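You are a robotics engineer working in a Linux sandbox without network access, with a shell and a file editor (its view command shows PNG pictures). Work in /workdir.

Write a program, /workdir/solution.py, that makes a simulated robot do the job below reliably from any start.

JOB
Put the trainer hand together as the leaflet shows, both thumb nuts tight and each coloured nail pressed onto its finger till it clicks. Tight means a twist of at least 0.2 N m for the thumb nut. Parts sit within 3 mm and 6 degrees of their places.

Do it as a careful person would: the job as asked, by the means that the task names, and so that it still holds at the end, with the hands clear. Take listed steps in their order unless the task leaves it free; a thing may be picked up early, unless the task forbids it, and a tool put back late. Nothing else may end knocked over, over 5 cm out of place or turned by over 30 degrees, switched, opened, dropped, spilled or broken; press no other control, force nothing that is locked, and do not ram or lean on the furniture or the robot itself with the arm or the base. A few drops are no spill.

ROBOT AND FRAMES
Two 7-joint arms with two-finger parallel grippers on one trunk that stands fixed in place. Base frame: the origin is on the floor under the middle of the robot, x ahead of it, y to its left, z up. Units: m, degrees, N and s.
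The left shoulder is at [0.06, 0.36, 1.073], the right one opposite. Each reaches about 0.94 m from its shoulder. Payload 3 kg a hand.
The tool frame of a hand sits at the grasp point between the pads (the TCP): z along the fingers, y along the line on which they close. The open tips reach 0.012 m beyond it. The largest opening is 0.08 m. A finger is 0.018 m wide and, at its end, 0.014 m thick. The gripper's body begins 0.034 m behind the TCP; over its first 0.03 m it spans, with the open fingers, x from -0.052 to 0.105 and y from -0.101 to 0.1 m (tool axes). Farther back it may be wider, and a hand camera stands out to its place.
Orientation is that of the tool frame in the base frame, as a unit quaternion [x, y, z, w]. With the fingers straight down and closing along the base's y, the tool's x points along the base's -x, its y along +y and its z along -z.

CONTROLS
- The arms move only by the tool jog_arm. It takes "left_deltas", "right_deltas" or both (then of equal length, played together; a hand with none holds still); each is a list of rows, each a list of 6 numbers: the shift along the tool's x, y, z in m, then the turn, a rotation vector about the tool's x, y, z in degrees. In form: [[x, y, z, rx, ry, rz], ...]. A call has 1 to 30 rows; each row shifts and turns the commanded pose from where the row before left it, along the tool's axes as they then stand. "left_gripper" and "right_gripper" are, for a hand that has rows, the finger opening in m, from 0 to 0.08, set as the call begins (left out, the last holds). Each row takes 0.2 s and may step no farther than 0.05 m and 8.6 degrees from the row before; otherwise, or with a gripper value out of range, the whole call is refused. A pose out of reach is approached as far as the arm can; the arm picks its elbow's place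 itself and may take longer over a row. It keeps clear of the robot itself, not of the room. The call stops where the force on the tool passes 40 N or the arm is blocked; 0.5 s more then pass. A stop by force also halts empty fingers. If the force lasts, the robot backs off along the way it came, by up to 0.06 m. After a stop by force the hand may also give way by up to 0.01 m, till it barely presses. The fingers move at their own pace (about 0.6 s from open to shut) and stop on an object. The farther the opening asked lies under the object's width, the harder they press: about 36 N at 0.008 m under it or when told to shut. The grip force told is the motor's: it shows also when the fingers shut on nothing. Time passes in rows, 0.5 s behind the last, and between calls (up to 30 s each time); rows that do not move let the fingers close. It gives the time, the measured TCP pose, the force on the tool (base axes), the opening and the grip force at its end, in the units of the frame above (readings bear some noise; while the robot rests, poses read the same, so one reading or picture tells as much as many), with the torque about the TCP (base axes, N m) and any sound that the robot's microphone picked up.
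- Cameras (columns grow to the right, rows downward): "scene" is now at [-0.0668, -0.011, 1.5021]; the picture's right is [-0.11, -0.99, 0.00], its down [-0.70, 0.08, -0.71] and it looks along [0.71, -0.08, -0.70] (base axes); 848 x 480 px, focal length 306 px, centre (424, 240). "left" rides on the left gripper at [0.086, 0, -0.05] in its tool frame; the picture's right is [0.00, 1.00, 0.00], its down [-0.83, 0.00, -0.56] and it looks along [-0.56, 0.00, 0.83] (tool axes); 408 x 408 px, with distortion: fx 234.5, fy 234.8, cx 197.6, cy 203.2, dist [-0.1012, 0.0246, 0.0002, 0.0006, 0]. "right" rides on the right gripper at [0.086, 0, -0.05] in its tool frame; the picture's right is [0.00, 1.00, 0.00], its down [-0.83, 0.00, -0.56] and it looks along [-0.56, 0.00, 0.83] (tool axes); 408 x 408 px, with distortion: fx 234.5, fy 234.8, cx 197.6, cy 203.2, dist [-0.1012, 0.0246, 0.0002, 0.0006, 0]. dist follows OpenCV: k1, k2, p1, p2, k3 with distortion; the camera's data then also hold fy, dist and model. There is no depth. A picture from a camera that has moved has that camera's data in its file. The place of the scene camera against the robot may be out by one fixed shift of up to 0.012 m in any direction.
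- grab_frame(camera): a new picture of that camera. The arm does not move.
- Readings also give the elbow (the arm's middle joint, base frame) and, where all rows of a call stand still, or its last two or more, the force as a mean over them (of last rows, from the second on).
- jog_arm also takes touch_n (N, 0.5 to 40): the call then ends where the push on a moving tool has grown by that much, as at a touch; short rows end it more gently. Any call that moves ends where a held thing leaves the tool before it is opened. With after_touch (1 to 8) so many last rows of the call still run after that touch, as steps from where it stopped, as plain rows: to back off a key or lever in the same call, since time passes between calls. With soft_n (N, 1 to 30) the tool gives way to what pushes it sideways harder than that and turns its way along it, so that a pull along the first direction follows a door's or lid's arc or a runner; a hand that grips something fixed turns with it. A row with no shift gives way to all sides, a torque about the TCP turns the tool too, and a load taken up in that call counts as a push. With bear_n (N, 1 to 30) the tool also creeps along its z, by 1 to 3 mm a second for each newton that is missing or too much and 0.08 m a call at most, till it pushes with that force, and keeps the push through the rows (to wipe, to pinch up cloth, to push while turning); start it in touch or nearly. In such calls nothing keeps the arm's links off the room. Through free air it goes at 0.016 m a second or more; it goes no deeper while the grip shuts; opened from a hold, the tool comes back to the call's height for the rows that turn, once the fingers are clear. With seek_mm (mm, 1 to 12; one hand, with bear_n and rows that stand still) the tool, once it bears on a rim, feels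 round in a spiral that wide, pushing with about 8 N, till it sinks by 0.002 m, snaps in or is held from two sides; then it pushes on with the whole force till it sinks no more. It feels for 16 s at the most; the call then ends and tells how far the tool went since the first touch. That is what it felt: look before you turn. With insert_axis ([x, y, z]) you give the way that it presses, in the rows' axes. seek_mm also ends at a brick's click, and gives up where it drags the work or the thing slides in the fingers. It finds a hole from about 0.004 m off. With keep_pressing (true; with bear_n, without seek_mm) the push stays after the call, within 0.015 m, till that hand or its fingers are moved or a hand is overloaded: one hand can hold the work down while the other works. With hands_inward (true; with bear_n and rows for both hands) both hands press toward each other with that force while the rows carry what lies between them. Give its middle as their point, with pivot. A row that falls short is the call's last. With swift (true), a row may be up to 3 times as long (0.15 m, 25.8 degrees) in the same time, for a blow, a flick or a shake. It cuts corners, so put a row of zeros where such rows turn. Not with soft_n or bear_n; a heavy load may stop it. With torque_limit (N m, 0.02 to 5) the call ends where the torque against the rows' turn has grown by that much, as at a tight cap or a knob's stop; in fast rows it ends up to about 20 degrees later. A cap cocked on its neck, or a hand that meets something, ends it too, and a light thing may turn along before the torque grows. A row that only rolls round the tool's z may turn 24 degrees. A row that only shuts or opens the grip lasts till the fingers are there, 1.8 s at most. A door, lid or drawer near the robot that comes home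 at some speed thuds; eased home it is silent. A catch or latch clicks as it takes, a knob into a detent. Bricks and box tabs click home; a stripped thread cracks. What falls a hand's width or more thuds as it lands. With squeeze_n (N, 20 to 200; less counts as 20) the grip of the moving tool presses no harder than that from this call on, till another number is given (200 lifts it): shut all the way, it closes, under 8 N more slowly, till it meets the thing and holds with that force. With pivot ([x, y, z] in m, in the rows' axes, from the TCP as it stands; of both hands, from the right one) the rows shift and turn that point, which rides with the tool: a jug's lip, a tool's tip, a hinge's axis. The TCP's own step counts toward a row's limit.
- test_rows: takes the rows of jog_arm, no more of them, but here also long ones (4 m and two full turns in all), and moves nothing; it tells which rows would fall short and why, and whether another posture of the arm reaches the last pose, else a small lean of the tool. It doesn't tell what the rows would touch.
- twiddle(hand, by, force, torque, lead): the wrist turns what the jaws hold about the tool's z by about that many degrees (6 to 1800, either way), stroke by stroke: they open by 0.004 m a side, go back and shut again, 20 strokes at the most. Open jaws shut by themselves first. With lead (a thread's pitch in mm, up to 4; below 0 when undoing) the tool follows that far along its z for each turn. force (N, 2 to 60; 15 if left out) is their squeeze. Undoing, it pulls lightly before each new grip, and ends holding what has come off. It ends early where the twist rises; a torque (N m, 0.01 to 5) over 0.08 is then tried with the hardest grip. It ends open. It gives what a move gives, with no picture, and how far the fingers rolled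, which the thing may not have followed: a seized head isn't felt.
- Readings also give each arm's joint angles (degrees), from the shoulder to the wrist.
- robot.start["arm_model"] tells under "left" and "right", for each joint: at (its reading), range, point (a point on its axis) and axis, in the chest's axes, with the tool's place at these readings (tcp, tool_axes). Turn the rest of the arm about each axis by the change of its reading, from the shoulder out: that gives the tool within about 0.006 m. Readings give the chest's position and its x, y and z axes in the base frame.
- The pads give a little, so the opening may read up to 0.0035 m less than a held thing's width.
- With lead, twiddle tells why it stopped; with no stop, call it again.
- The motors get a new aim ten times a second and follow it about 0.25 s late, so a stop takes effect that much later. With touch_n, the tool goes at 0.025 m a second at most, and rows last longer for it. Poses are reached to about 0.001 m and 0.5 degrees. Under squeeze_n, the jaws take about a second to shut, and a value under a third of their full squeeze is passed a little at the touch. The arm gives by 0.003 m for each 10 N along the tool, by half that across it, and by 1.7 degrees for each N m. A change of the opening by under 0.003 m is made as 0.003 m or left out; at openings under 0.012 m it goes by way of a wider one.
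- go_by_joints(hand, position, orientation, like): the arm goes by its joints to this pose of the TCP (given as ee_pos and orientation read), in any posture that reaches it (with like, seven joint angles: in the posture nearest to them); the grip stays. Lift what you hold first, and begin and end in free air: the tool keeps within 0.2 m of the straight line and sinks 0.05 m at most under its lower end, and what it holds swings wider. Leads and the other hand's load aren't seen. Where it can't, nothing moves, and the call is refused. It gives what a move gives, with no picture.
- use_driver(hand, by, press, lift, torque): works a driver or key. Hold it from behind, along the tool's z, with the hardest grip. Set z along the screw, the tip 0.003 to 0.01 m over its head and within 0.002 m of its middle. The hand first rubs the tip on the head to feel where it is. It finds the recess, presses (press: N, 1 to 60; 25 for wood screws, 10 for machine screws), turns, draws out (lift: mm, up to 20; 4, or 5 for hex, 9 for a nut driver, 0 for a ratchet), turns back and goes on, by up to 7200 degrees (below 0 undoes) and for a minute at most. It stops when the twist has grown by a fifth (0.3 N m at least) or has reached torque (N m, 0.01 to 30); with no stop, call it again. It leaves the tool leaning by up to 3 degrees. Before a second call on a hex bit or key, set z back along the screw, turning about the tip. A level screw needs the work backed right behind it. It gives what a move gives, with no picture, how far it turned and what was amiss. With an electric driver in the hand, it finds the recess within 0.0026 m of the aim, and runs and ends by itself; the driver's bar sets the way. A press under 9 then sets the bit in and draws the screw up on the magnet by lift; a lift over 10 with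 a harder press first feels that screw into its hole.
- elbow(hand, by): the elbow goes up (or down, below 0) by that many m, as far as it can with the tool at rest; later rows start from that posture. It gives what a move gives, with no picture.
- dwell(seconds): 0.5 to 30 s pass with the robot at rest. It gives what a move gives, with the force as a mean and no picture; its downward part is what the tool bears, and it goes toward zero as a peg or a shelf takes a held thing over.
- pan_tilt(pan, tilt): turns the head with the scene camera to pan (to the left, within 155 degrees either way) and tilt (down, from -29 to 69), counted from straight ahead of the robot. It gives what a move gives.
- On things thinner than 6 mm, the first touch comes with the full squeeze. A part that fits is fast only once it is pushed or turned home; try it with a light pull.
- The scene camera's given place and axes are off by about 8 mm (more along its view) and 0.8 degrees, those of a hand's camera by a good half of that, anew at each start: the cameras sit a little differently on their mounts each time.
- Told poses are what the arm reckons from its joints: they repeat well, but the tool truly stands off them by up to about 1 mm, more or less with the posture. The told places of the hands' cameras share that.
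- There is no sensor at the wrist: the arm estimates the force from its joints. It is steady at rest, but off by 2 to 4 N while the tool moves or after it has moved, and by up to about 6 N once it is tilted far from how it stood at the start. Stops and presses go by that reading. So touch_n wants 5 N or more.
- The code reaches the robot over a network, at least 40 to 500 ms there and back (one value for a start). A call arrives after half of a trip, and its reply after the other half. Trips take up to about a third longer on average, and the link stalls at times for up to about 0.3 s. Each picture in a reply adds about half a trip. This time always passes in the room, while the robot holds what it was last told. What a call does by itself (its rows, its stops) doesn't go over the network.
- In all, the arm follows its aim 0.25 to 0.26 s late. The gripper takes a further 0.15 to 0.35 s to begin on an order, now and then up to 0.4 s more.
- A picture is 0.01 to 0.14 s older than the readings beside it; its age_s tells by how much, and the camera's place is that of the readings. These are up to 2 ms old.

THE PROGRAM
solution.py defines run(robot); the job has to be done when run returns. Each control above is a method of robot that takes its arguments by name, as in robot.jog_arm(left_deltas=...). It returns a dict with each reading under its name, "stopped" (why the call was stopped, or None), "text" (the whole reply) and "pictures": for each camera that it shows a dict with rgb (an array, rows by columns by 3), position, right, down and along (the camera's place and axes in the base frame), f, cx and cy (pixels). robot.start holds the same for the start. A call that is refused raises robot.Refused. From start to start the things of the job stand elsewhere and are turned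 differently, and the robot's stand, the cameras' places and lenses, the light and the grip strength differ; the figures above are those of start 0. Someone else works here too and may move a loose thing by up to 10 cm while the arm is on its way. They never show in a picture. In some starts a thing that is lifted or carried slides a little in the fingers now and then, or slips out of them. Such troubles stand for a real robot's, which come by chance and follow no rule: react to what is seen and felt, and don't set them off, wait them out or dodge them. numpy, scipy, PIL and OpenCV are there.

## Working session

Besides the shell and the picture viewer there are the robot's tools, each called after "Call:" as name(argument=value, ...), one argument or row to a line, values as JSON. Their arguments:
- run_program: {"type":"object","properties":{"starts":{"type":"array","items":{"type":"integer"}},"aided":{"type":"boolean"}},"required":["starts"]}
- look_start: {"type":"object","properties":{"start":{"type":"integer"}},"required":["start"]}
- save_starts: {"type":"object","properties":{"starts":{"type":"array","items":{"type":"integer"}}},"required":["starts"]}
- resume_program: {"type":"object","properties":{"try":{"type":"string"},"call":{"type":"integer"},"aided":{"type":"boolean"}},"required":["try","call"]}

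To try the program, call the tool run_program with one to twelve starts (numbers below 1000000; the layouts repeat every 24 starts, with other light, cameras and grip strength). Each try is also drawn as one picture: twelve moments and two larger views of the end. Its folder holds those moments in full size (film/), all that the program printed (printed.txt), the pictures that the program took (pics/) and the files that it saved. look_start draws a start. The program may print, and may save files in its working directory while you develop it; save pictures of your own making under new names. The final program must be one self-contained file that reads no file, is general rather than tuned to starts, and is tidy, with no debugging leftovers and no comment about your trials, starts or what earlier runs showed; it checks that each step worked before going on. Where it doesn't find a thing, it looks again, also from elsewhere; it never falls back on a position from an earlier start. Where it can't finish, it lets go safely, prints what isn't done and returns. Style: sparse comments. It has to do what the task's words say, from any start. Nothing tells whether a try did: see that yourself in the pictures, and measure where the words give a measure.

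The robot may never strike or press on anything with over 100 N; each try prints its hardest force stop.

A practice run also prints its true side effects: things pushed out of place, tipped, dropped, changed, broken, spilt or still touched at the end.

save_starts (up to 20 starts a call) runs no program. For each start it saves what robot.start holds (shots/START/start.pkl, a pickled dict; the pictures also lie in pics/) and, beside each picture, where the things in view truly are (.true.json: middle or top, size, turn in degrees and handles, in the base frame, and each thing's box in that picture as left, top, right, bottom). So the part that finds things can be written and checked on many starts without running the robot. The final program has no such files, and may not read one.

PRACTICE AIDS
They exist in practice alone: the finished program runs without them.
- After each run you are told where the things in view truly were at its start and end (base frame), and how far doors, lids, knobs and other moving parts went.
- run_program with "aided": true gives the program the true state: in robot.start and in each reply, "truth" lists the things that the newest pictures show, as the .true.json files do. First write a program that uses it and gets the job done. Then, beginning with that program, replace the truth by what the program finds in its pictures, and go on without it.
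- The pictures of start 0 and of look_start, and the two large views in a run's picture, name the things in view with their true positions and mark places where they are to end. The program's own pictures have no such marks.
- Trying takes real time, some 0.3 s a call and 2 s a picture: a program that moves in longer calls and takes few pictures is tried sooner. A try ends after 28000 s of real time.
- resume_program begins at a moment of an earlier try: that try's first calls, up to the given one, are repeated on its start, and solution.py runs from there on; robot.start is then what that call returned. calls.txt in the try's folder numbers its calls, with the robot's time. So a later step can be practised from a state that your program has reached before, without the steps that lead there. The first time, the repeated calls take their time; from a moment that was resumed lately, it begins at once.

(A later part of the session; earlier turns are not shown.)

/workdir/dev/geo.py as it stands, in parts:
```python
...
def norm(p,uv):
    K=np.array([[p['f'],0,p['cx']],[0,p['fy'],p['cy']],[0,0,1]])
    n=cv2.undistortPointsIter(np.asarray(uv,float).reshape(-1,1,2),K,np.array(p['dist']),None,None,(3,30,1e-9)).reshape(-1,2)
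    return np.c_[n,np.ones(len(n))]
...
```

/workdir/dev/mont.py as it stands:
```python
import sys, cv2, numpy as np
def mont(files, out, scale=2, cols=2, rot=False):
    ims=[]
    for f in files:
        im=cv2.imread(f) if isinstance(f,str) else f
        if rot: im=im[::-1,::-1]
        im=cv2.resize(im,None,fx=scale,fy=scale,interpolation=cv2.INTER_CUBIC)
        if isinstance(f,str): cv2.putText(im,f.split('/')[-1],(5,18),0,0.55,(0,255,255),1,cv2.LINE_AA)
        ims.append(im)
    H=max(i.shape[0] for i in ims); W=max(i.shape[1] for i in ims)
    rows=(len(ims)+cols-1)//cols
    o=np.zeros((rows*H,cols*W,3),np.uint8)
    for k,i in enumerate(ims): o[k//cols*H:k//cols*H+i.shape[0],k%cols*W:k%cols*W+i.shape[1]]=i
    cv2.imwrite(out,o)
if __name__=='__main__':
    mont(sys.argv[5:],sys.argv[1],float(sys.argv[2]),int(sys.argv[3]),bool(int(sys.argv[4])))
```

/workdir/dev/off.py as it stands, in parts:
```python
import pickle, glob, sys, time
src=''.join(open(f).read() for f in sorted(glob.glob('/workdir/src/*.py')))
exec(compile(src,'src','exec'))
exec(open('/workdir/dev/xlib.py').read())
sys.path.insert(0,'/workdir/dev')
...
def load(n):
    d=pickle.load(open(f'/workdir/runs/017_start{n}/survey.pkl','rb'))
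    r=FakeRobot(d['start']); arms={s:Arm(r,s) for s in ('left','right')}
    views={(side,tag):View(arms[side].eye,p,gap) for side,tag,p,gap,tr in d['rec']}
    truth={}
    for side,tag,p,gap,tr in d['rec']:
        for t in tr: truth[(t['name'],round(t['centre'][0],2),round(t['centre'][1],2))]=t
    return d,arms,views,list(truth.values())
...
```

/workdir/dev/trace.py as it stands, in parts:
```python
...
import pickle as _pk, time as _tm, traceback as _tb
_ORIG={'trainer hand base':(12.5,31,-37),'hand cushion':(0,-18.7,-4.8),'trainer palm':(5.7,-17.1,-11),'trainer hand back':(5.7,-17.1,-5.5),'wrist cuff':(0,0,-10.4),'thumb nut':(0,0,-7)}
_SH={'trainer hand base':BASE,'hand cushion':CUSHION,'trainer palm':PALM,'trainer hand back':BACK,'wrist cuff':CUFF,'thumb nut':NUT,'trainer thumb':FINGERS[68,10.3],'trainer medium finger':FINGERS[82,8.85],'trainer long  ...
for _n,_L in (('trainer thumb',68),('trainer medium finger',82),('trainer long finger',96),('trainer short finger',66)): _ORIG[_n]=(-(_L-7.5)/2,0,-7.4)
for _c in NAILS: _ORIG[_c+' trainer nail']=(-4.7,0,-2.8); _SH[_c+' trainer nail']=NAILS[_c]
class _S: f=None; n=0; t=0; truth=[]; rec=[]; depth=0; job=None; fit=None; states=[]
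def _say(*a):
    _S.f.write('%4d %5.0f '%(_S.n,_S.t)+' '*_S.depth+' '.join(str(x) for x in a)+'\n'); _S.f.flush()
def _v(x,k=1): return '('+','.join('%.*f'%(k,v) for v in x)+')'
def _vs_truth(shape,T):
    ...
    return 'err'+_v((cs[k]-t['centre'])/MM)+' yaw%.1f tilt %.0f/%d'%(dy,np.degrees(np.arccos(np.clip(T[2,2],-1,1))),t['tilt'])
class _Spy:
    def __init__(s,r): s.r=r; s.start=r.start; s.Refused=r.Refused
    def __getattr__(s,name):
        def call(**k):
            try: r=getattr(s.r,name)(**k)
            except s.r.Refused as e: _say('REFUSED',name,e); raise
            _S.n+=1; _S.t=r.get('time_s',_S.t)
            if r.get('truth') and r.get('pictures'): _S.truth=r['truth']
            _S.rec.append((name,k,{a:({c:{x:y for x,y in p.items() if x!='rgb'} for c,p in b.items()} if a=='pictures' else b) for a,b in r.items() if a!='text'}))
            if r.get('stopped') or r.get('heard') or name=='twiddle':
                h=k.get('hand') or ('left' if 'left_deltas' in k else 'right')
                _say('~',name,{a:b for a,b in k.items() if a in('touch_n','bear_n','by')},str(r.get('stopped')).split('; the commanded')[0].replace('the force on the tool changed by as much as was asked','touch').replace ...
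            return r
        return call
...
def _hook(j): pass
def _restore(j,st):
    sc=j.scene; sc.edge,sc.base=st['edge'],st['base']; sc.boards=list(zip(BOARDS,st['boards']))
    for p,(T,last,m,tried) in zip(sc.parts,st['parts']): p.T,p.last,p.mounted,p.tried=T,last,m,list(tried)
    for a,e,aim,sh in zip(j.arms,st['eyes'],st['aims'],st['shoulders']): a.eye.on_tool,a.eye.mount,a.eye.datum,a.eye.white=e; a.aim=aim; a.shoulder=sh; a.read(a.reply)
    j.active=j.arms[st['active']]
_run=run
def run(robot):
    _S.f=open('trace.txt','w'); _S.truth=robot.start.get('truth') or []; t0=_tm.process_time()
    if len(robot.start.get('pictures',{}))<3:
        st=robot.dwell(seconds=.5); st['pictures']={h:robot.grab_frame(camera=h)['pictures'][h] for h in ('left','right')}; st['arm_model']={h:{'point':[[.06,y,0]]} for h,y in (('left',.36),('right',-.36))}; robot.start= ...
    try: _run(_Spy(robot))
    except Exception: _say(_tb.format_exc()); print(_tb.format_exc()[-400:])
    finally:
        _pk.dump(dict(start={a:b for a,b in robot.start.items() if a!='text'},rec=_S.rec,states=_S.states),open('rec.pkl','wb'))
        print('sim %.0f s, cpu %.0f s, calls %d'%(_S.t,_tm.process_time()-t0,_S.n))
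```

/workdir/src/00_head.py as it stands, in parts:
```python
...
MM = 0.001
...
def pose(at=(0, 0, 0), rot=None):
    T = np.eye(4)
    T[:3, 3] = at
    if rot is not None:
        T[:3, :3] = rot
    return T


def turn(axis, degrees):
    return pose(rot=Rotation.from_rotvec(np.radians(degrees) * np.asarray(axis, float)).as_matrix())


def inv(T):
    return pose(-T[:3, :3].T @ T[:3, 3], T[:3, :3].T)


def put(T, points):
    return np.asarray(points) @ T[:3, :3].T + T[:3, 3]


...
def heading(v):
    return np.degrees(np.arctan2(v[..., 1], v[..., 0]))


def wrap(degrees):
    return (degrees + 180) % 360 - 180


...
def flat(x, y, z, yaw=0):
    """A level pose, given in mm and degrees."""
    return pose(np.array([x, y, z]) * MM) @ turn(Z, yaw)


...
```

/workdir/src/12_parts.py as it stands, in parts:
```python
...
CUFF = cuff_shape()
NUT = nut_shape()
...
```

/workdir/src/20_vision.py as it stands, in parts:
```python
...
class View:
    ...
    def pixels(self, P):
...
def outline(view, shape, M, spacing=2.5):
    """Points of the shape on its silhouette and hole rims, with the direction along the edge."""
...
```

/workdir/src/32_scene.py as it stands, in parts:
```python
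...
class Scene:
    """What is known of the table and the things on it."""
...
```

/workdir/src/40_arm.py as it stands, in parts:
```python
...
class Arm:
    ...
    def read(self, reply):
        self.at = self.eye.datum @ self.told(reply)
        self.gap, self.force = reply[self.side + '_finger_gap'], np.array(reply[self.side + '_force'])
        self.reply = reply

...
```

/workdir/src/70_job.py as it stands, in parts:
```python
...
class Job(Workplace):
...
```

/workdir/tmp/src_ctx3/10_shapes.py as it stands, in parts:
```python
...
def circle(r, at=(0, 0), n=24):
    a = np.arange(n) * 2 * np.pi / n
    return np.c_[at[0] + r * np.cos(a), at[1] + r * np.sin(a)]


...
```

```bash
cd /workdir; sed -n '/mount thumb/,$p' runs/020_start2/trace.txt | cut -c1-190
```

```text
 122   236 mount thumb
 127   245  inspect thumb True score0.84 n349 area1296 err(-0.4,0.2,-0.2) yaw-0.0 tilt 1/0 at(810,-360,761) gap0.39
 131   252   track_base True score0.80 n1202 err(1.1,0.7,-0.0) yaw0.2 tilt 0/0
 131   252   pick thumb r G(32,0,14) lean1/0 open12 room8.2 c2.0
 133   258    grasp look score0.78 n199 corr(0.6,-0.3,0.1)
 136   263    grasp gap19.7 F(0,1,2)
 137   265   place lift2.0 lean3 play6 c2.6
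 140   271    look_in_hand score0.85 n117 moved(0.1,-0.2,-0.5)(0.0,-0.6,0.0) err(0.3,0.0,-0.3) yaw-0.4 tilt 3/4
 142   274    thread True off(0.0,0.1,0.1) F(1,-0,-2) | hover base 0.72 n415 err(2.2,1.1,0.1) yaw0.6 tilt 0/0
 148   282   track_base True score0.70 n770 err(1.5,0.7,-0.1) yaw0.3 tilt 0/0
 148   282  inspect thumb True score0.72 n306 area998 err(-0.4,-0.1,0.2) yaw0.2 tilt 2/0 seat(0.6,0.3,2.2)
 148   282 mount little finger
 152   288  inspect little finger True score0.88 n338 area1127 err(0.3,0.3,-0.1) yaw-0.1 tilt 1/0 at(809,-310,761) gap0.44
 152   288   pick little finger r G(31,0,12) lean1/0 open12 room6.3 c0.4
 154   292    grasp look score0.77 n177 corr(0.0,-0.3,-0.0)
 157   297    grasp gap17.0 F(-1,-0,1)
 158   298   place lift2.0 lean3 play6 c0.9
 161   303    look_in_hand score0.74 n83 moved(-1.7,-0.0,-0.2)(-0.0,0.4,0.2) err(1.1,-0.2,-1.6) yaw0.3 tilt 3/4
 163   306    thread True off(0.5,-0.3,-1.7) F(-1,0,0) | hover base 0.74 n741 err(1.4,0.3,-0.1) yaw0.1 tilt 0/0
 169   312   track_base True score0.77 n1305 err(1.3,0.4,-0.2) yaw0.1 tilt 0/0
 169   312  inspect little finger True score0.83 n265 area834 err(-0.4,0.2,-0.1) yaw0.3 tilt 1/0 seat(0.9,0.2,1.0)
 169   312 mount middle finger
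 173   317  inspect middle finger True score0.90 n421 area1664 err(-0.3,0.3,-0.8) yaw-0.1 tilt 1/0 at(811,-260,762) gap0.45
 173   317   pick middle finger r G(46,0,16) lean1/0 open12 room10.2 c0.7
 175   320    grasp look score0.83 n252 corr(0.3,-0.2,-0.0)
 178   325    grasp gap16.8 F(-1,1,1)
 179   327   place lift2.0 lean3 play6 c1.4
 182   332    look_in_hand score0.75 n133 moved(-0.9,0.1,-0.3)(-0.0,0.4,-0.0) err(0.9,0.1,-0.5) yaw0.3 tilt 3/4
 184   335    thread True off(-0.1,-0.1,-0.7) F(0,1,-0) | hover base 0.71 n749 err(0.9,0.4,0.2) yaw-0.1 tilt 0/0
 190   342   track_base True score0.70 n1466 err(1.3,-0.0,-0.1) yaw0.2 tilt 0/0
 190   342  inspect middle finger True score0.83 n377 area1300 err(-0.6,-0.1,-0.0) yaw0.1 tilt 2/0 seat(1.0,0.3,2.5)
 190   342 mount index finger
 194   348  inspect index finger True score0.89 n403 area1415 err(-0.4,-0.9,-1.1) yaw0.0 tilt 1/0 at(638,-361,746) gap0.42
 194   348   pick index finger r G(61,0,17) lean8/8 open12 room2.6 c4.5
 196   354    grasp look score0.81 n175 corr(-0.1,-0.6,-0.0)
 199   359    grasp gap16.4 F(2,-0,0)
 200   360   place lift3.5 lean1 play6 c6.2
 203   366    look_in_hand score0.64 n49 moved(-1.9,0.0,3.1)(0.0,3.6,-0.2) err(1.8,0.1,1.6) yaw0.3 tilt 5/9
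 206   369    look_in_hand score0.71 n48 moved(-0.9,-0.0,0.8)(0.1,1.1,-0.0) err(2.0,0.4,1.0) yaw0.8 tilt 7/12
 208   373    thread True off(0.2,-0.6,-0.6) F(1,0,0) | hover base 0.68 n725 err(1.0,0.6,0.1) yaw0.1 tilt 0/0
 214   380   track_base True score0.61 n1806 err(0.8,0.0,-0.1) yaw0.3 tilt 0/0
 214   380  inspect index finger True score0.82 n340 area1138 err(-1.0,0.0,0.3) yaw-0.3 tilt 3/0 seat(0.8,0.4,3.2)
 214   380 mount ring finger
 218   385  inspect ring finger True score0.88 n333 area1247 err(0.4,0.5,-0.8) yaw-88.9 tilt 90/90 at(777,-152,748) gap0.47
 218   385   pick ring finger r G(39,-10,8) lean8/82 open12 room0.8 c7.8 unsquare
 220   388    grasp look score0.80 n171 corr(0.0,0.1,0.0)
 223   393    grasp gap14.0 F(0,-1,0)
 224   394   put_down ring finger r G(39,-10,8) lean8/82 open12 room0.8 c7.8 unsquare
 229   410   put_down at(710,-125,747)
 234   415  inspect ring finger True score0.89 n344 area1295 err(0.0,-0.3,-0.8) yaw-89.4 tilt 90/90 at(712,-124,748) gap0.42
 234   415   pick ring finger r G(39,-7,7) lean1/90 open12 room2.7 c0.6
 236   421    grasp look score0.80 n176 corr(0.2,-0.4,-0.0)
 239   426    grasp gap14.0 F(0,1,1)
 240   427   put_down ring finger r G(39,-7,7) lean1/90 open12 room2.7 c0.6
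 245   444   put_down at(630,-150,747)
 250   449  inspect ring finger True score0.89 n342 area1264 err(0.2,-0.1,-1.5) yaw-90.4 tilt 90/90 at(634,-152,747) gap0.52
 250   449   pick ring finger r G(39,-8,7) lean0/90 open12 room3.5 c0.3
 252   452    grasp look score0.77 n176 corr(0.3,-0.6,-0.0)
 255   457    grasp gap13.8 F(-0,-0,2)
 256   459   put_down ring finger r G(39,-8,7) lean0/90 open12 room3.5 c0.3
 260   472   put_down at(630,-150,747)
 265   477  inspect ring finger True score0.88 n422 area1416 err(-0.5,-0.2,-1.5) yaw-0.5 tilt 1/0 at(617,-144,746) gap0.44
 265   477   pick ring finger r G(54,0,17) lean8/8 open12 room2.6 c2.4
 267   481    grasp look score0.82 n182 corr(0.5,-0.4,-0.0)
 270   486    grasp gap16.7 F(-0,0,2)
 271   487   place lift3.5 lean1 play6 c3.9
 274   491    look_in_hand score0.60 n57 moved(-0.6,0.0,2.7)(-0.1,2.1,-0.1) err(0.6,0.5,0.6) yaw-0.5 tilt 6/9
 276   495    thread True off(0.1,0.3,0.1) F(0,-0,2) | hover base 0.61 n873 err(0.8,0.5,0.1) yaw0.2 tilt 0/0
 282   501   track_base True score0.68 n1841 err(0.5,-0.3,0.1) yaw0.1 tilt 0/0
 282   501  inspect ring finger True score0.86 n331 area1091 err(-0.6,-0.1,-0.3) yaw0.0 tilt 1/0 seat(0.8,-0.1,0.9)
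 282   501 mount back
 287   511  inspect back True score0.95 n501 area7971 err(0.0,0.4,0.8) yaw-0.1 tilt 0/0 at(835,382,760) gap0.40
 291   516   track_base True score0.66 n2195 err(0.2,1.2,0.2) yaw0.2 tilt 0/0
 291   516   pick back l G(0,49,16) lean15/15 open12 room3.2 c2.5
 293   521    grasp look score0.96 n318 corr(0.1,-0.0,-0.0)
 296   527    grasp gap51.6 F(-1,-1,1)
 297   528   place lift0.5 lean15 play6 c3.8
 300   534    look_in_hand score0.93 n136 moved(0.1,-0.6,-0.7)(0.1,0.0,0.3) err(0.2,0.9,0.5) yaw0.3 tilt 0/0
 302   539    thread True off(1.4,-0.1,0.2) F(-0,-1,1) | hover base 0.00 n0 err(0.2,1.2,0.2) yaw0.2 tilt 0/0
 309   547   track_base True score0.70 n1612 err(0.8,0.9,0.4) yaw0.4 tilt 0/0
 309   547  inspect back True score0.93 n275 area763 err(-0.5,0.7,0.4) yaw0.4 tilt 0/0 seat(0.6,0.6,0.3)
 309   547 mount cuff
 313   552  inspect cuff True score0.90 n399 area1812 err(-0.4,0.6,-0.7) yaw0.0 tilt 8/8 at(659,374,754) gap0.70
 313   552   pick cuff l G(0,1,19) lean11/8 open12 room2.8 c1.1
 315   555    grasp look score0.89 n236 corr(-0.2,-0.4,-0.1)
 318   560    grasp gap59.7 F(-1,-0,1)
 319   562   place lift0.5 lean7 play6 c1.9
 322   568    look_in_hand score0.55 n184 moved(0.2,-0.3,-0.4)(-0.2,-0.2,0.4) err(0.3,0.4,-0.3) yaw-0.1 tilt 1/0
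 324   572    thread True off(0.7,0.1,0.1) F(-0,0,2) | hover base 0.71 n331 err(1.2,0.6,0.4) yaw0.6 tilt 0/0
 331   580   track_base True score0.76 n384 err(1.1,0.6,0.4) yaw0.6 tilt 0/0
 331   580  inspect cuff True score0.78 n351 area1257 err(-0.1,0.7,-0.4) yaw0.5 tilt 0/0 seat(0.3,0.7,0.3)
 331   580 mount front nut
 335   584  inspect front nut True score0.86 n222 area461 err(-1.5,0.3,1.2) yaw0.0 tilt 1/0 at(716,267,758) gap0.45
 335   584   pick front nut l G(0,0,16) lean1/0 open12 room4.4 c0.0
 337   589    grasp look score0.86 n109 corr(0.3,1.0,0.0)
 340   594    grasp gap25.0 F(-0,-1,-0)
 341   595   place lift6.5 lean0 play6 c0.1
 344   600    look_in_hand score0.81 n80 moved(-0.2,0.5,-0.4)(0.4,0.6,-0.0) err(-0.4,1.2,1.0) yaw0.0 tilt 1/1
 346   603     ~ jog_arm {'touch_n': 7} row 4 (left hand): touch  F (-1,1,2) z86.0 gap25.0 []
 348   609     ~ jog_arm {'bear_n': 8} row 2 (left hand): it sank and bears again, or is held from two sides  F (-1,-2,1) z79.0 gap24.9 [[-0.0004, 0.0023, -0.0072]]
 349   610    thread True off(-0.1,1.9,0.4) F(-0,-2,-2) | hover base 0.67 n1280 err(1.3,1.1,0.5) yaw0.4 tilt 0/0
 355   616   track_base True score0.69 n2002 err(-0.2,1.1,0.5) yaw0.6 tilt 0/0
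 355   616  inspect front nut True score0.62 n222 area382 err(-1.0,0.5,1.0) yaw0.0 tilt 1/0 seat(0.4,7.0,1.2)
 358   688   ~ twiddle {'by': 1800.0} None  F (-0,0,0) z76.9 gap39.7 [1070.0]
 359   751   ~ twiddle {'by': 1800.0} None  F (-0,-0,0) z75.2 gap37.7 [900.0]
 360   796   ~ twiddle {'by': 1471.6649218920707} the twist at the wrist rose to the torque asked for  F (-1,-1,1) z74.8 gap37.5 [206.0]
 362   798  tighten True
 366   801   track_base True score0.71 n2016 err(0.3,0.9,0.6) yaw0.5 tilt 0/0
 366   801  inspect front nut True score0.61 n219 area357 err(-0.7,0.1,1.0) yaw0.0 tilt 2/0 seat(0.3,0.9,1.5)
 366   801 mount rear nut
 370   806  inspect rear nut True score0.87 n222 area472 err(-0.9,0.4,1.1) yaw0.0 tilt 1/0 at(712,205,758) gap0.46
 370   806   pick rear nut l G(0,0,16) lean1/0 open12 room4.3 c0.1
 372   810    grasp look score0.88 n109 corr(0.4,0.6,0.0)
 375   815    grasp gap24.9 F(-0,-0,1)
 376   816   place lift6.5 lean0 play6 c1.0
 379   820    look_in_hand score0.80 n80 moved(-0.5,0.4,-0.1)(-0.4,1.0,0.0) err(-0.2,1.7,0.8) yaw0.0 tilt 1/1
 381   824     ~ jog_arm {'touch_n': 7} row 5 (left hand): touch  F (-1,-0,0) z83.9 gap24.9 []
 382   825    thread True off(0.5,0.6,0.9) F(-1,2,-1) | hover base 0.73 n614 err(0.9,0.4,0.7) yaw0.5 tilt 0/0
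 388   832   track_base True score0.72 n802 err(0.8,0.5,0.6) yaw0.5 tilt 0/0
 388   832  inspect rear nut True score0.54 n220 area171 err(-0.8,0.2,0.9) yaw0.0 tilt 1/0 seat(0.5,7.3,1.2)
 391   904   ~ twiddle {'by': 1800.0} None  F (-1,-1,-1) z82.3 gap39.7 [1060.0]
 392   967   ~ twiddle {'by': 1800.0} None  F (-1,1,0) z79.2 gap37.7 [900.0]
 393  1003   ~ twiddle {'by': 1289.3036574155037} the twist at the wrist rose to the torque asked for  F (-1,1,-0) z78.7 gap37.2 [248.0]
 395  1005  tighten True
 399  1010   track_base True score0.74 n824 err(0.4,0.3,0.6) yaw0.3 tilt 0/0
 399  1010  inspect rear nut True score0.53 n218 area131 err(-0.2,0.6,0.7) yaw0.0 tilt 2/0 seat(0.5,1.2,1.6)
 399  1010 mount purple nail
 404  1019  inspect purple nail True score0.94 n117 area305 err(-0.1,-0.3,0.8) yaw-0.0 tilt 1/0 at(701,-310,763) gap0.27
 408  1025   track_base True score0.67 n2354 err(-0.3,-0.2,0.7) yaw-0.1 tilt 0/0
 408  1025   pick purple nail r G(2,0,12) lean1/0 open12 room12.6 c3.1
 410  1032    grasp look score0.82 n52 corr(1.6,-0.5,0.0)
 413  1037    grasp gap14.9 F(0,0,2)
 414  1038   place lift0.0 lean0 play6 c6.3
 417  1044    look_in_hand score0.36 n29 moved(0.0,0.0,0.0)(0.0,0.0,0.0) err(0.3,-0.0,1.2) yaw-0.3 tilt 0/0
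 419  1048     ~ jog_arm {'touch_n': 6} row 5 (right hand): touch  F (0,-1,1) z60.7 gap14.9 []
 420  1057     ~ jog_arm {'bear_n': 27} row 2 (right hand): it sank and bears again, or is held from two sides HEARD snap F (-0,-2,2) z59.5 gap14.9 [[-0.0016, -0.0013, -0.0012]]
 420  1057    press_on True off(-0.4,-0.5,0.6)
 426  1065   track_base True score0.56 n1091 err(-0.0,0.7,0.5) yaw-0.1 tilt 0/0
 426  1065  inspect purple nail True score0.90 n121 area250 err(-0.4,0.5,1.0) yaw1.0 tilt 1/0 seat(1.3,1.0,1.8)
 426  1065 mount blue nail
 430  1072  inspect blue nail True score0.95 n116 area310 err(-0.1,-0.2,0.9) yaw-0.1 tilt 1/0 at(701,-360,764) gap0.27
 430  1072   pick blue nail r G(2,0,12) lean1/0 open12 room12.8 c1.8
 432  1075    grasp look score0.89 n54 corr(-0.5,-0.3,-0.0)
 435  1080    grasp gap14.9 F(-0,1,1)
 436  1081   place lift0.0 lean0 play3 c5.1
 439  1086    look_in_hand score0.24 n31 moved(0.0,0.0,0.0)(0.0,0.0,0.0) err(-1.4,-1.2,1.0) yaw-0.1 tilt 0/1
 441  1090     ~ jog_arm {'touch_n': 6} row 3 (right hand): touch  F (0,-0,0) z62.7 gap14.9 []
 442  1093     ~ jog_arm {'bear_n': 27} row 2 (right hand): it sank and bears again, or is held from two sides HEARD snap F (0,-1,2) z58.3 gap14.9 [[-0.0018, -0.0017, -0.0042]]
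 443  1094    press_on True off(-1.7,-1.5,-0.1)
 449  1100   track_base True score0.58 n1959 err(-0.2,-0.3,0.6) yaw-0.2 tilt 0/0
 449  1100  inspect blue nail True score0.91 n118 area244 err(-0.9,-0.2,1.3) yaw-0.1 tilt 1/0 seat(0.6,1.1,1.2)
 449  1100 mount teal nail
 453  1104  inspect teal nail True score0.94 n116 area348 err(0.1,0.1,0.7) yaw0.1 tilt 1/0 at(701,-210,763) gap0.27
 453  1104   pick teal nail r G(2,0,13) lean1/0 open12 room12.7 c2.7
 455  1107    grasp look score0.88 n53 corr(-0.3,-0.4,0.0)
 458  1112    grasp gap14.9 F(0,-1,2)
 459  1114   place lift0.0 lean0 play6 c3.3
 462  1118    look_in_hand score0.29 n33 moved(0.0,0.0,0.0)(0.0,0.0,0.0) err(-0.1,0.6,1.3) yaw0.9 tilt 0/1
 464  1121     ~ jog_arm {'touch_n': 6} row 3 (right hand): touch  F (-0,-0,0) z63.6 gap14.9 []
 465  1128     ~ jog_arm {'bear_n': 27} row 2 (right hand): it sank and bears again, or is held from two sides HEARD snap F (-0,-0,-0) z57.7 gap14.9 [[-0.0021, -0.0013, -0.0058]]
 465  1128    press_on True off(-1.1,-0.6,-1.6)
 471  1134   track_base True score0.52 n1830 err(-0.1,-0.1,0.5) yaw-0.3 tilt 0/0
 471  1134  inspect teal nail True score0.93 n120 area297 err(-0.6,-0.2,0.7) yaw0.6 tilt 0/0 seat(1.4,0.9,0.5)
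 471  1134 mount red nail
 475  1140  inspect red nail True score0.96 n117 area317 err(-0.1,0.0,1.0) yaw-0.1 tilt 1/0 at(701,-410,764) gap0.27
 475  1140   pick red nail r G(2,0,13) lean1/0 open12 room13.4 c2.5
 477  1143    grasp look score0.93 n54 corr(-0.5,-0.4,-0.0)
 480  1148    grasp gap14.9 F(0,2,2)
 481  1149   place lift0.0 lean0 play6 c3.3
 484  1155    look_in_hand score0.36 n30 moved(0.0,0.0,0.0)(0.0,0.0,0.0) err(-0.5,1.4,0.1) yaw-1.1 tilt 0/0
 486  1159     ~ jog_arm {'touch_n': 6} row 5 (right hand): touch  F (0,0,1) z62.7 gap14.9 []
 487  1170     ~ jog_arm {'bear_n': 27} row 2 (right hand): it sank and bears again, or is held from two sides HEARD snap F (-0,-2,3) z56.9 gap14.9 [[-0.0016, 0.0017, -0.0059]]
 487  1170    press_on True off(-0.8,2.3,-2.1)
 493  1177   track_base True score0.42 n2061 err(-0.2,0.1,0.5) yaw0.1 tilt 0/0
 493  1177  inspect red nail True score0.91 n120 area299 err(0.1,0.2,0.4) yaw0.9 tilt 2/0 seat(2.5,0.6,1.6)
 493  1177   pick red nail r G(2,0,13) lean2/0 open12 room2.6 c2.8
 495  1182    grasp look score0.87 n50 corr(-0.0,-0.9,0.0)
 498  1187    grasp gap14.9 F(-0,2,2)
 499  1189   place lift0.0 lean0 play6 c3.3
 501  1190    look_in_hand score0.48 n29 moved(0.0,0.0,0.0)(0.0,0.0,0.0) err(0.1,-0.4,-0.2) yaw0.1 tilt 0/4
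 503  1194     ~ jog_arm {'touch_n': 6} row 5 (right hand): touch  F (-4,-1,-0) z63.1 gap14.9 []
 504  1198     ~ jog_arm {'bear_n': 27} row 2 (right hand): it sank and bears again, or is held from two sides  F (-4,0,2) z56.7 gap14.9 [[-0.0007, -0.0005, -0.0049]]
 505  1198    press_on False off(-0.3,0.1,-0.7)
 506  1200    ~ jog_arm {} None HEARD pop F (-1,-0,0) z68.2 gap14.9 []
 508  1201    look_in_hand score0.37 n27 moved(0.0,0.0,0.0)(0.0,0.0,0.0) err(-0.3,-0.2,-3.4) yaw-0.3 tilt 0/3
 511  1211     ~ jog_arm {'bear_n': 30} row 2 (right hand): it sank and bears again, or is held from two sides HEARD snap F (0,-0,2) z56.1 gap14.9 [[-0.0024, -0.0023, -0.0011]]
 511  1211    press_on True off(-2.2,-2.0,-2.9)
 517  1220   track_base True score0.47 n2054 err(-0.5,0.1,0.3) yaw0.9 tilt 0/0
 517  1220  inspect red nail True score0.89 n122 area297 err(0.1,0.4,0.5) yaw1.3 tilt 2/0 seat(1.0,0.9,1.7)
 517  1220 mount yellow nail
 521  1225  inspect yellow nail True score0.97 n117 area338 err(-1.2,0.3,1.0) yaw-0.2 tilt 0/0 at(701,-260,764) gap0.27
 521  1225   pick yellow nail r G(2,0,13) lean0/0 open12 room13.5 c2.6
 523  1228    grasp look score0.92 n54 corr(-0.2,-0.4,0.0)
 526  1233    grasp gap14.9 F(0,-0,1)
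 527  1234   place lift0.0 lean0 play6 c3.1
 530  1239    look_in_hand score0.25 n36 moved(0.0,0.0,0.0)(0.0,0.0,0.0) err(-0.4,0.2,1.5) yaw-0.2 tilt 0/0
 532  1242     ~ jog_arm {'touch_n': 6} row 5 (right hand): touch  F (-2,-1,1) z61.7 gap14.9 []
 533  1251     ~ jog_arm {'bear_n': 27} row 2 (right hand): it sank and bears again, or is held from two sides HEARD snap F (-3,-0,2) z59.8 gap14.9 [[-0.0005, -0.0009, -0.0013]]
 533  1251    press_on True off(-0.4,-1.6,0.9)
 539  1257   track_base True score0.54 n2035 err(-0.2,-0.6,0.5) yaw-0.6 tilt 0/0
 539  1257  inspect yellow nail True score0.94 n120 area310 err(-0.9,-0.6,1.0) yaw0.6 tilt 1/2 seat(0.5,4.1,1.4)
 544  1268   track_base True score0.53 n2249 err(-0.7,0.5,0.7) yaw0.2 tilt 0/0
 544  1268   pick yellow nail l G(2,0,13) lean1/0 open12 room7.7 c4.9
 546  1273    grasp look score0.85 n52 corr(0.2,0.0,-0.0)
 549  1278    grasp gap14.9 F(1,-4,-1)
 550  1280    ~ jog_arm {'touch_n': 15} None HEARD pop F (-1,0,-1) z76.6 gap14.9 []
 550  1280   place lift0.0 lean0 play6 c5.6
 552  1281    look_in_hand score0.39 n28 moved(0.0,0.0,0.0)(0.0,0.0,0.0) err(-0.4,0.2,-0.9) yaw0.3 tilt 0/3
 554  1284     ~ jog_arm {'touch_n': 6} row 3 (left hand): touch  F (-1,0,-0) z62.1 gap14.9 []
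 555  1290     ~ jog_arm {'bear_n': 27} row 2 (left hand): it sank and bears again, or is held from two sides HEARD snap F (-3,3,2) z55.3 gap15.0 [[-0.0016, 0.0015, -0.0057]]
 555  1290    press_on True off(-1.0,2.2,-3.2)
 561  1299   track_base True score0.50 n2055 err(0.9,0.7,0.8) yaw0.3 tilt 0/0
 561  1299  inspect yellow nail True score0.91 n122 area306 err(-0.4,-0.2,1.3) yaw0.1 tilt 2/0 seat(1.0,1.3,2.2)
```

```bash
cd /workdir && cat > dev/rp.py <<'EOF'
# helpers to load a traced run
import pickle, glob, sys, time, json, os
src=''.join(open(f).read() for f in sorted(glob.glob('/workdir/src/*.py')))
exec(compile(src,'src','exec'))
_t=open('/workdir/dev/trace.py').read()
exec(_t[:_t.index('class _S:')]); exec(_t[_t.index('def _v(x'):_t.index('class _Spy')]); exec(_t[_t.index('def _restore'):_t.index('_run=run')])
class _S: truth=[]
sys.path.insert(0,'/workdir/dev')
from mont import mont
from PIL import Image
np.set_printoptions(suppress=True,linewidth=200)
def true_pose(t):
    extra=-90 if ('finger' in t['name'] or t['name']=='trainer thumb' or 'nail' in t['name']) else 0
    return pose(t['centre'])@turn(Z,t['yaw']+extra)@flat(*_ORIG[t['name']])
class Run:
    def __init__(s,name):
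        s.dir=glob.glob(f'/workdir/runs/{name}')[0]; d=pickle.load(open(s.dir+'/rec.pkl','rb')); s.rec=d['rec']; s.states=d['states']; s.start=d['start']; s.job=Job(s)
        s.shots=[i+1 for i,(n,k,r) in enumerate(s.rec) if n=='grab_frame']
        s.files=[f for f in sorted(glob.glob(s.dir+'/pics/*.png'),key=lambda f:int(os.path.basename(f).split('_')[0])) if not os.path.basename(f).startswith('000')]
        s.files=s.files[len(s.files)-len(s.shots):]
    def state(s,n):
        st=[x for x in s.states if x[2]<=n][-1]; _restore(s.job,st[3]); return st
    def part(s,name): return next(p for p in s.job.scene.parts if p.name==name)
    def view(s,n):
        _,k,r=s.rec[n-1]; side=k['camera']; arm=s.job.arms[side=='right']; arm.read(s.rec[n-2][2])
        p=dict(r['pictures'][side]); p['rgb']=np.array(Image.open(s.files[s.shots.index(n)]).convert('RGB')); _S.truth=r.get('truth') or []
        v=View(arm.eye,p,arm.gap); v.truth=_S.truth; v.arm=arm; v.at=arm.at; return v
    def shots_after(s,n,k): return [i for i in s.shots if i>n][:k]
def draw(v,things,scale=3,crop=True,held=False,pad=25):
    im=cv2.resize(np.clip(v.rgb,0,255).astype(np.uint8)[...,::-1].copy(),None,fx=scale,fy=scale,interpolation=cv2.INTER_CUBIC); allp=[]
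    for shape,T,*col in things:
        M=inv(v.eye.on_tool@v.eye.mount if held else v.camera)@T
        p,_,rim=outline(v,shape,M,1.5)
        if not len(p): continue
        uv=v.pixels(put(M,p)); allp.append(uv)
        for q in uv: cv2.circle(im,tuple(np.round(((q+.5)*scale-.5)*8).astype(int).tolist()),5,col[0] if col else (0,255,0),-1,cv2.LINE_AA,3)
    if crop and allp:
        a=np.vstack(allp); lo=np.clip(a.min(0)-pad,0,400).astype(int)*scale; hi=np.clip(a.max(0)+pad,8,408).astype(int)*scale
        im=im[lo[1]:max(hi[1],lo[1]+9),lo[0]:max(hi[0],lo[0]+9)]
    return im
def seat_errors(truth):
    b=[t for t in truth if t['name']=='trainer hand base']
    if not b: return {}
    B=true_pose(b[0]); out={}
    for p in Scene().parts:
        for t in truth:
            if _SH.get(t['name']) is p.shape:
                c=put(inv(B@p.seat),t['centre'])+np.array(_ORIG[t['name']])*MM
                if np.linalg.norm(c[:2])<.012 and abs(c[2])<.012:
                    dy=wrap(heading((inv(B@p.seat)@true_pose(t))[:3,0])); dy=0 if p.shape is NUT else wrap(2*dy)/2 if p.shape is CUFF else dy
                    out[p.name]=(c/MM,dy,t['tilt'])
    return out
EOF
cat > dev/hist.py <<'EOF'
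exec(open('/workdir/dev/rp.py').read())
r=Run(sys.argv[1]); names=sys.argv[2:]; last={}
for n in r.shots:
    e=seat_errors(r.rec[n-1][2].get('truth') or []); s=''
    for k,(c,dy,t) in e.items():
        if names and not any(k.startswith(a) for a in names): continue
        v=np.r_[c,dy,t]
        if abs(c[2])<5 and (k not in last or np.abs(v-last[k]).max()>1.6): s+=' %s%s y%.0f t%d;'%(k.replace(' finger',''),_v(c,0),dy,t); last[k]=v
    if s: print(n,s)
EOF
python3 dev/hist.py 020_start2; echo; python3 dev/hist.py 020_start10
```

```text
98  cushion(-0,2,0) y0 t0;
120  palm(-1,2,0) y0 t0;
146  thumb(0,-1,-0) y-0 t0;
167  little(-1,1,-0) y0 t0;
188  middle(-1,-0,-0) y-0 t0;
212  index(-1,-1,-0) y-1 t0;
280  ring(-1,-0,-0) y0 t0;
307  back(-1,2,1) y0 t0;
329  cuff(-1,1,1) y0 t0;
353  palm(-1,0,0) y0 t0;
364  front nut(-1,1,1) y0 t0;
397  rear nut(-0,0,1) y0 t0;
424  thumb(-0,0,-0) y2 t0; purple nail(0,1,0) y-0 t0;
447  blue nail(0,0,0) y0 t0;
469  middle(-1,-0,-0) y2 t0; teal nail(0,1,0) y-1 t0;
491  red nail(1,-2,0) y-1 t0;
501  index(0,-1,3) y0 t4;
508  index(-1,-1,-0) y0 t0;
515  index(1,1,-0) y2 t0; red nail(2,1,0) y-1 t0;
537  palm(0,1,0) y-2 t0; little(0,-1,-0) y1 t0; ring(-0,-3,2) y5 t2; red nail(0,1,0) y-1 t0; yellow nail(-0,-0,3) y-1 t2;
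552  little(-1,-0,-0) y3 t0; index(-2,-1,-0) y2 t0;
559  thumb(-1,-2,-0) y4 t0; ring(-2,-3,1) y6 t0; purple nail(-0,-0,0) y2 t0; yellow nail(-1,-0,0) y2 t0;

76  cushion(-1,2,0) y-1 t0;
98  palm(-1,1,0) y0 t0;
124  thumb(1,-2,-0) y0 t0;
149  little(-0,1,-0) y0 t0;
178  palm(1,2,0) y0 t0; middle(-2,-1,-0) y-1 t0;
202  palm(-0,1,0) y2 t0; thumb(-0,-0,-0) y-2 t0; little(-1,1,-0) y-3 t0; middle(-1,1,-0) y-1 t0; index(-1,-1,-0) y-2 t0;
224  ring(-0,-0,-0) y-1 t0;
251  back(1,1,1) y0 t0;
273  cuff(1,1,1) y0 t0;
309  front nut(-0,1,1) y0 t0;
428  rear nut(-0,2,1) y0 t0;
455  thumb(0,-3,1) y4 t1; purple nail(1,-1,0) y-2 t1;
477  little(-2,1,-0) y0 t0;
499  middle(-1,-1,-0) y-2 t0; teal nail(0,-2,0) y0 t0;
521  index(-1,-3,1) y2 t0; red nail(0,-2,0) y-3 t0;
543  index(-1,0,-0) y-3 t0; ring(-2,-0,-0) y-2 t0; red nail(-1,-2,0) y-8 t0; yellow nail(-1,-2,0) y0 t0;
```

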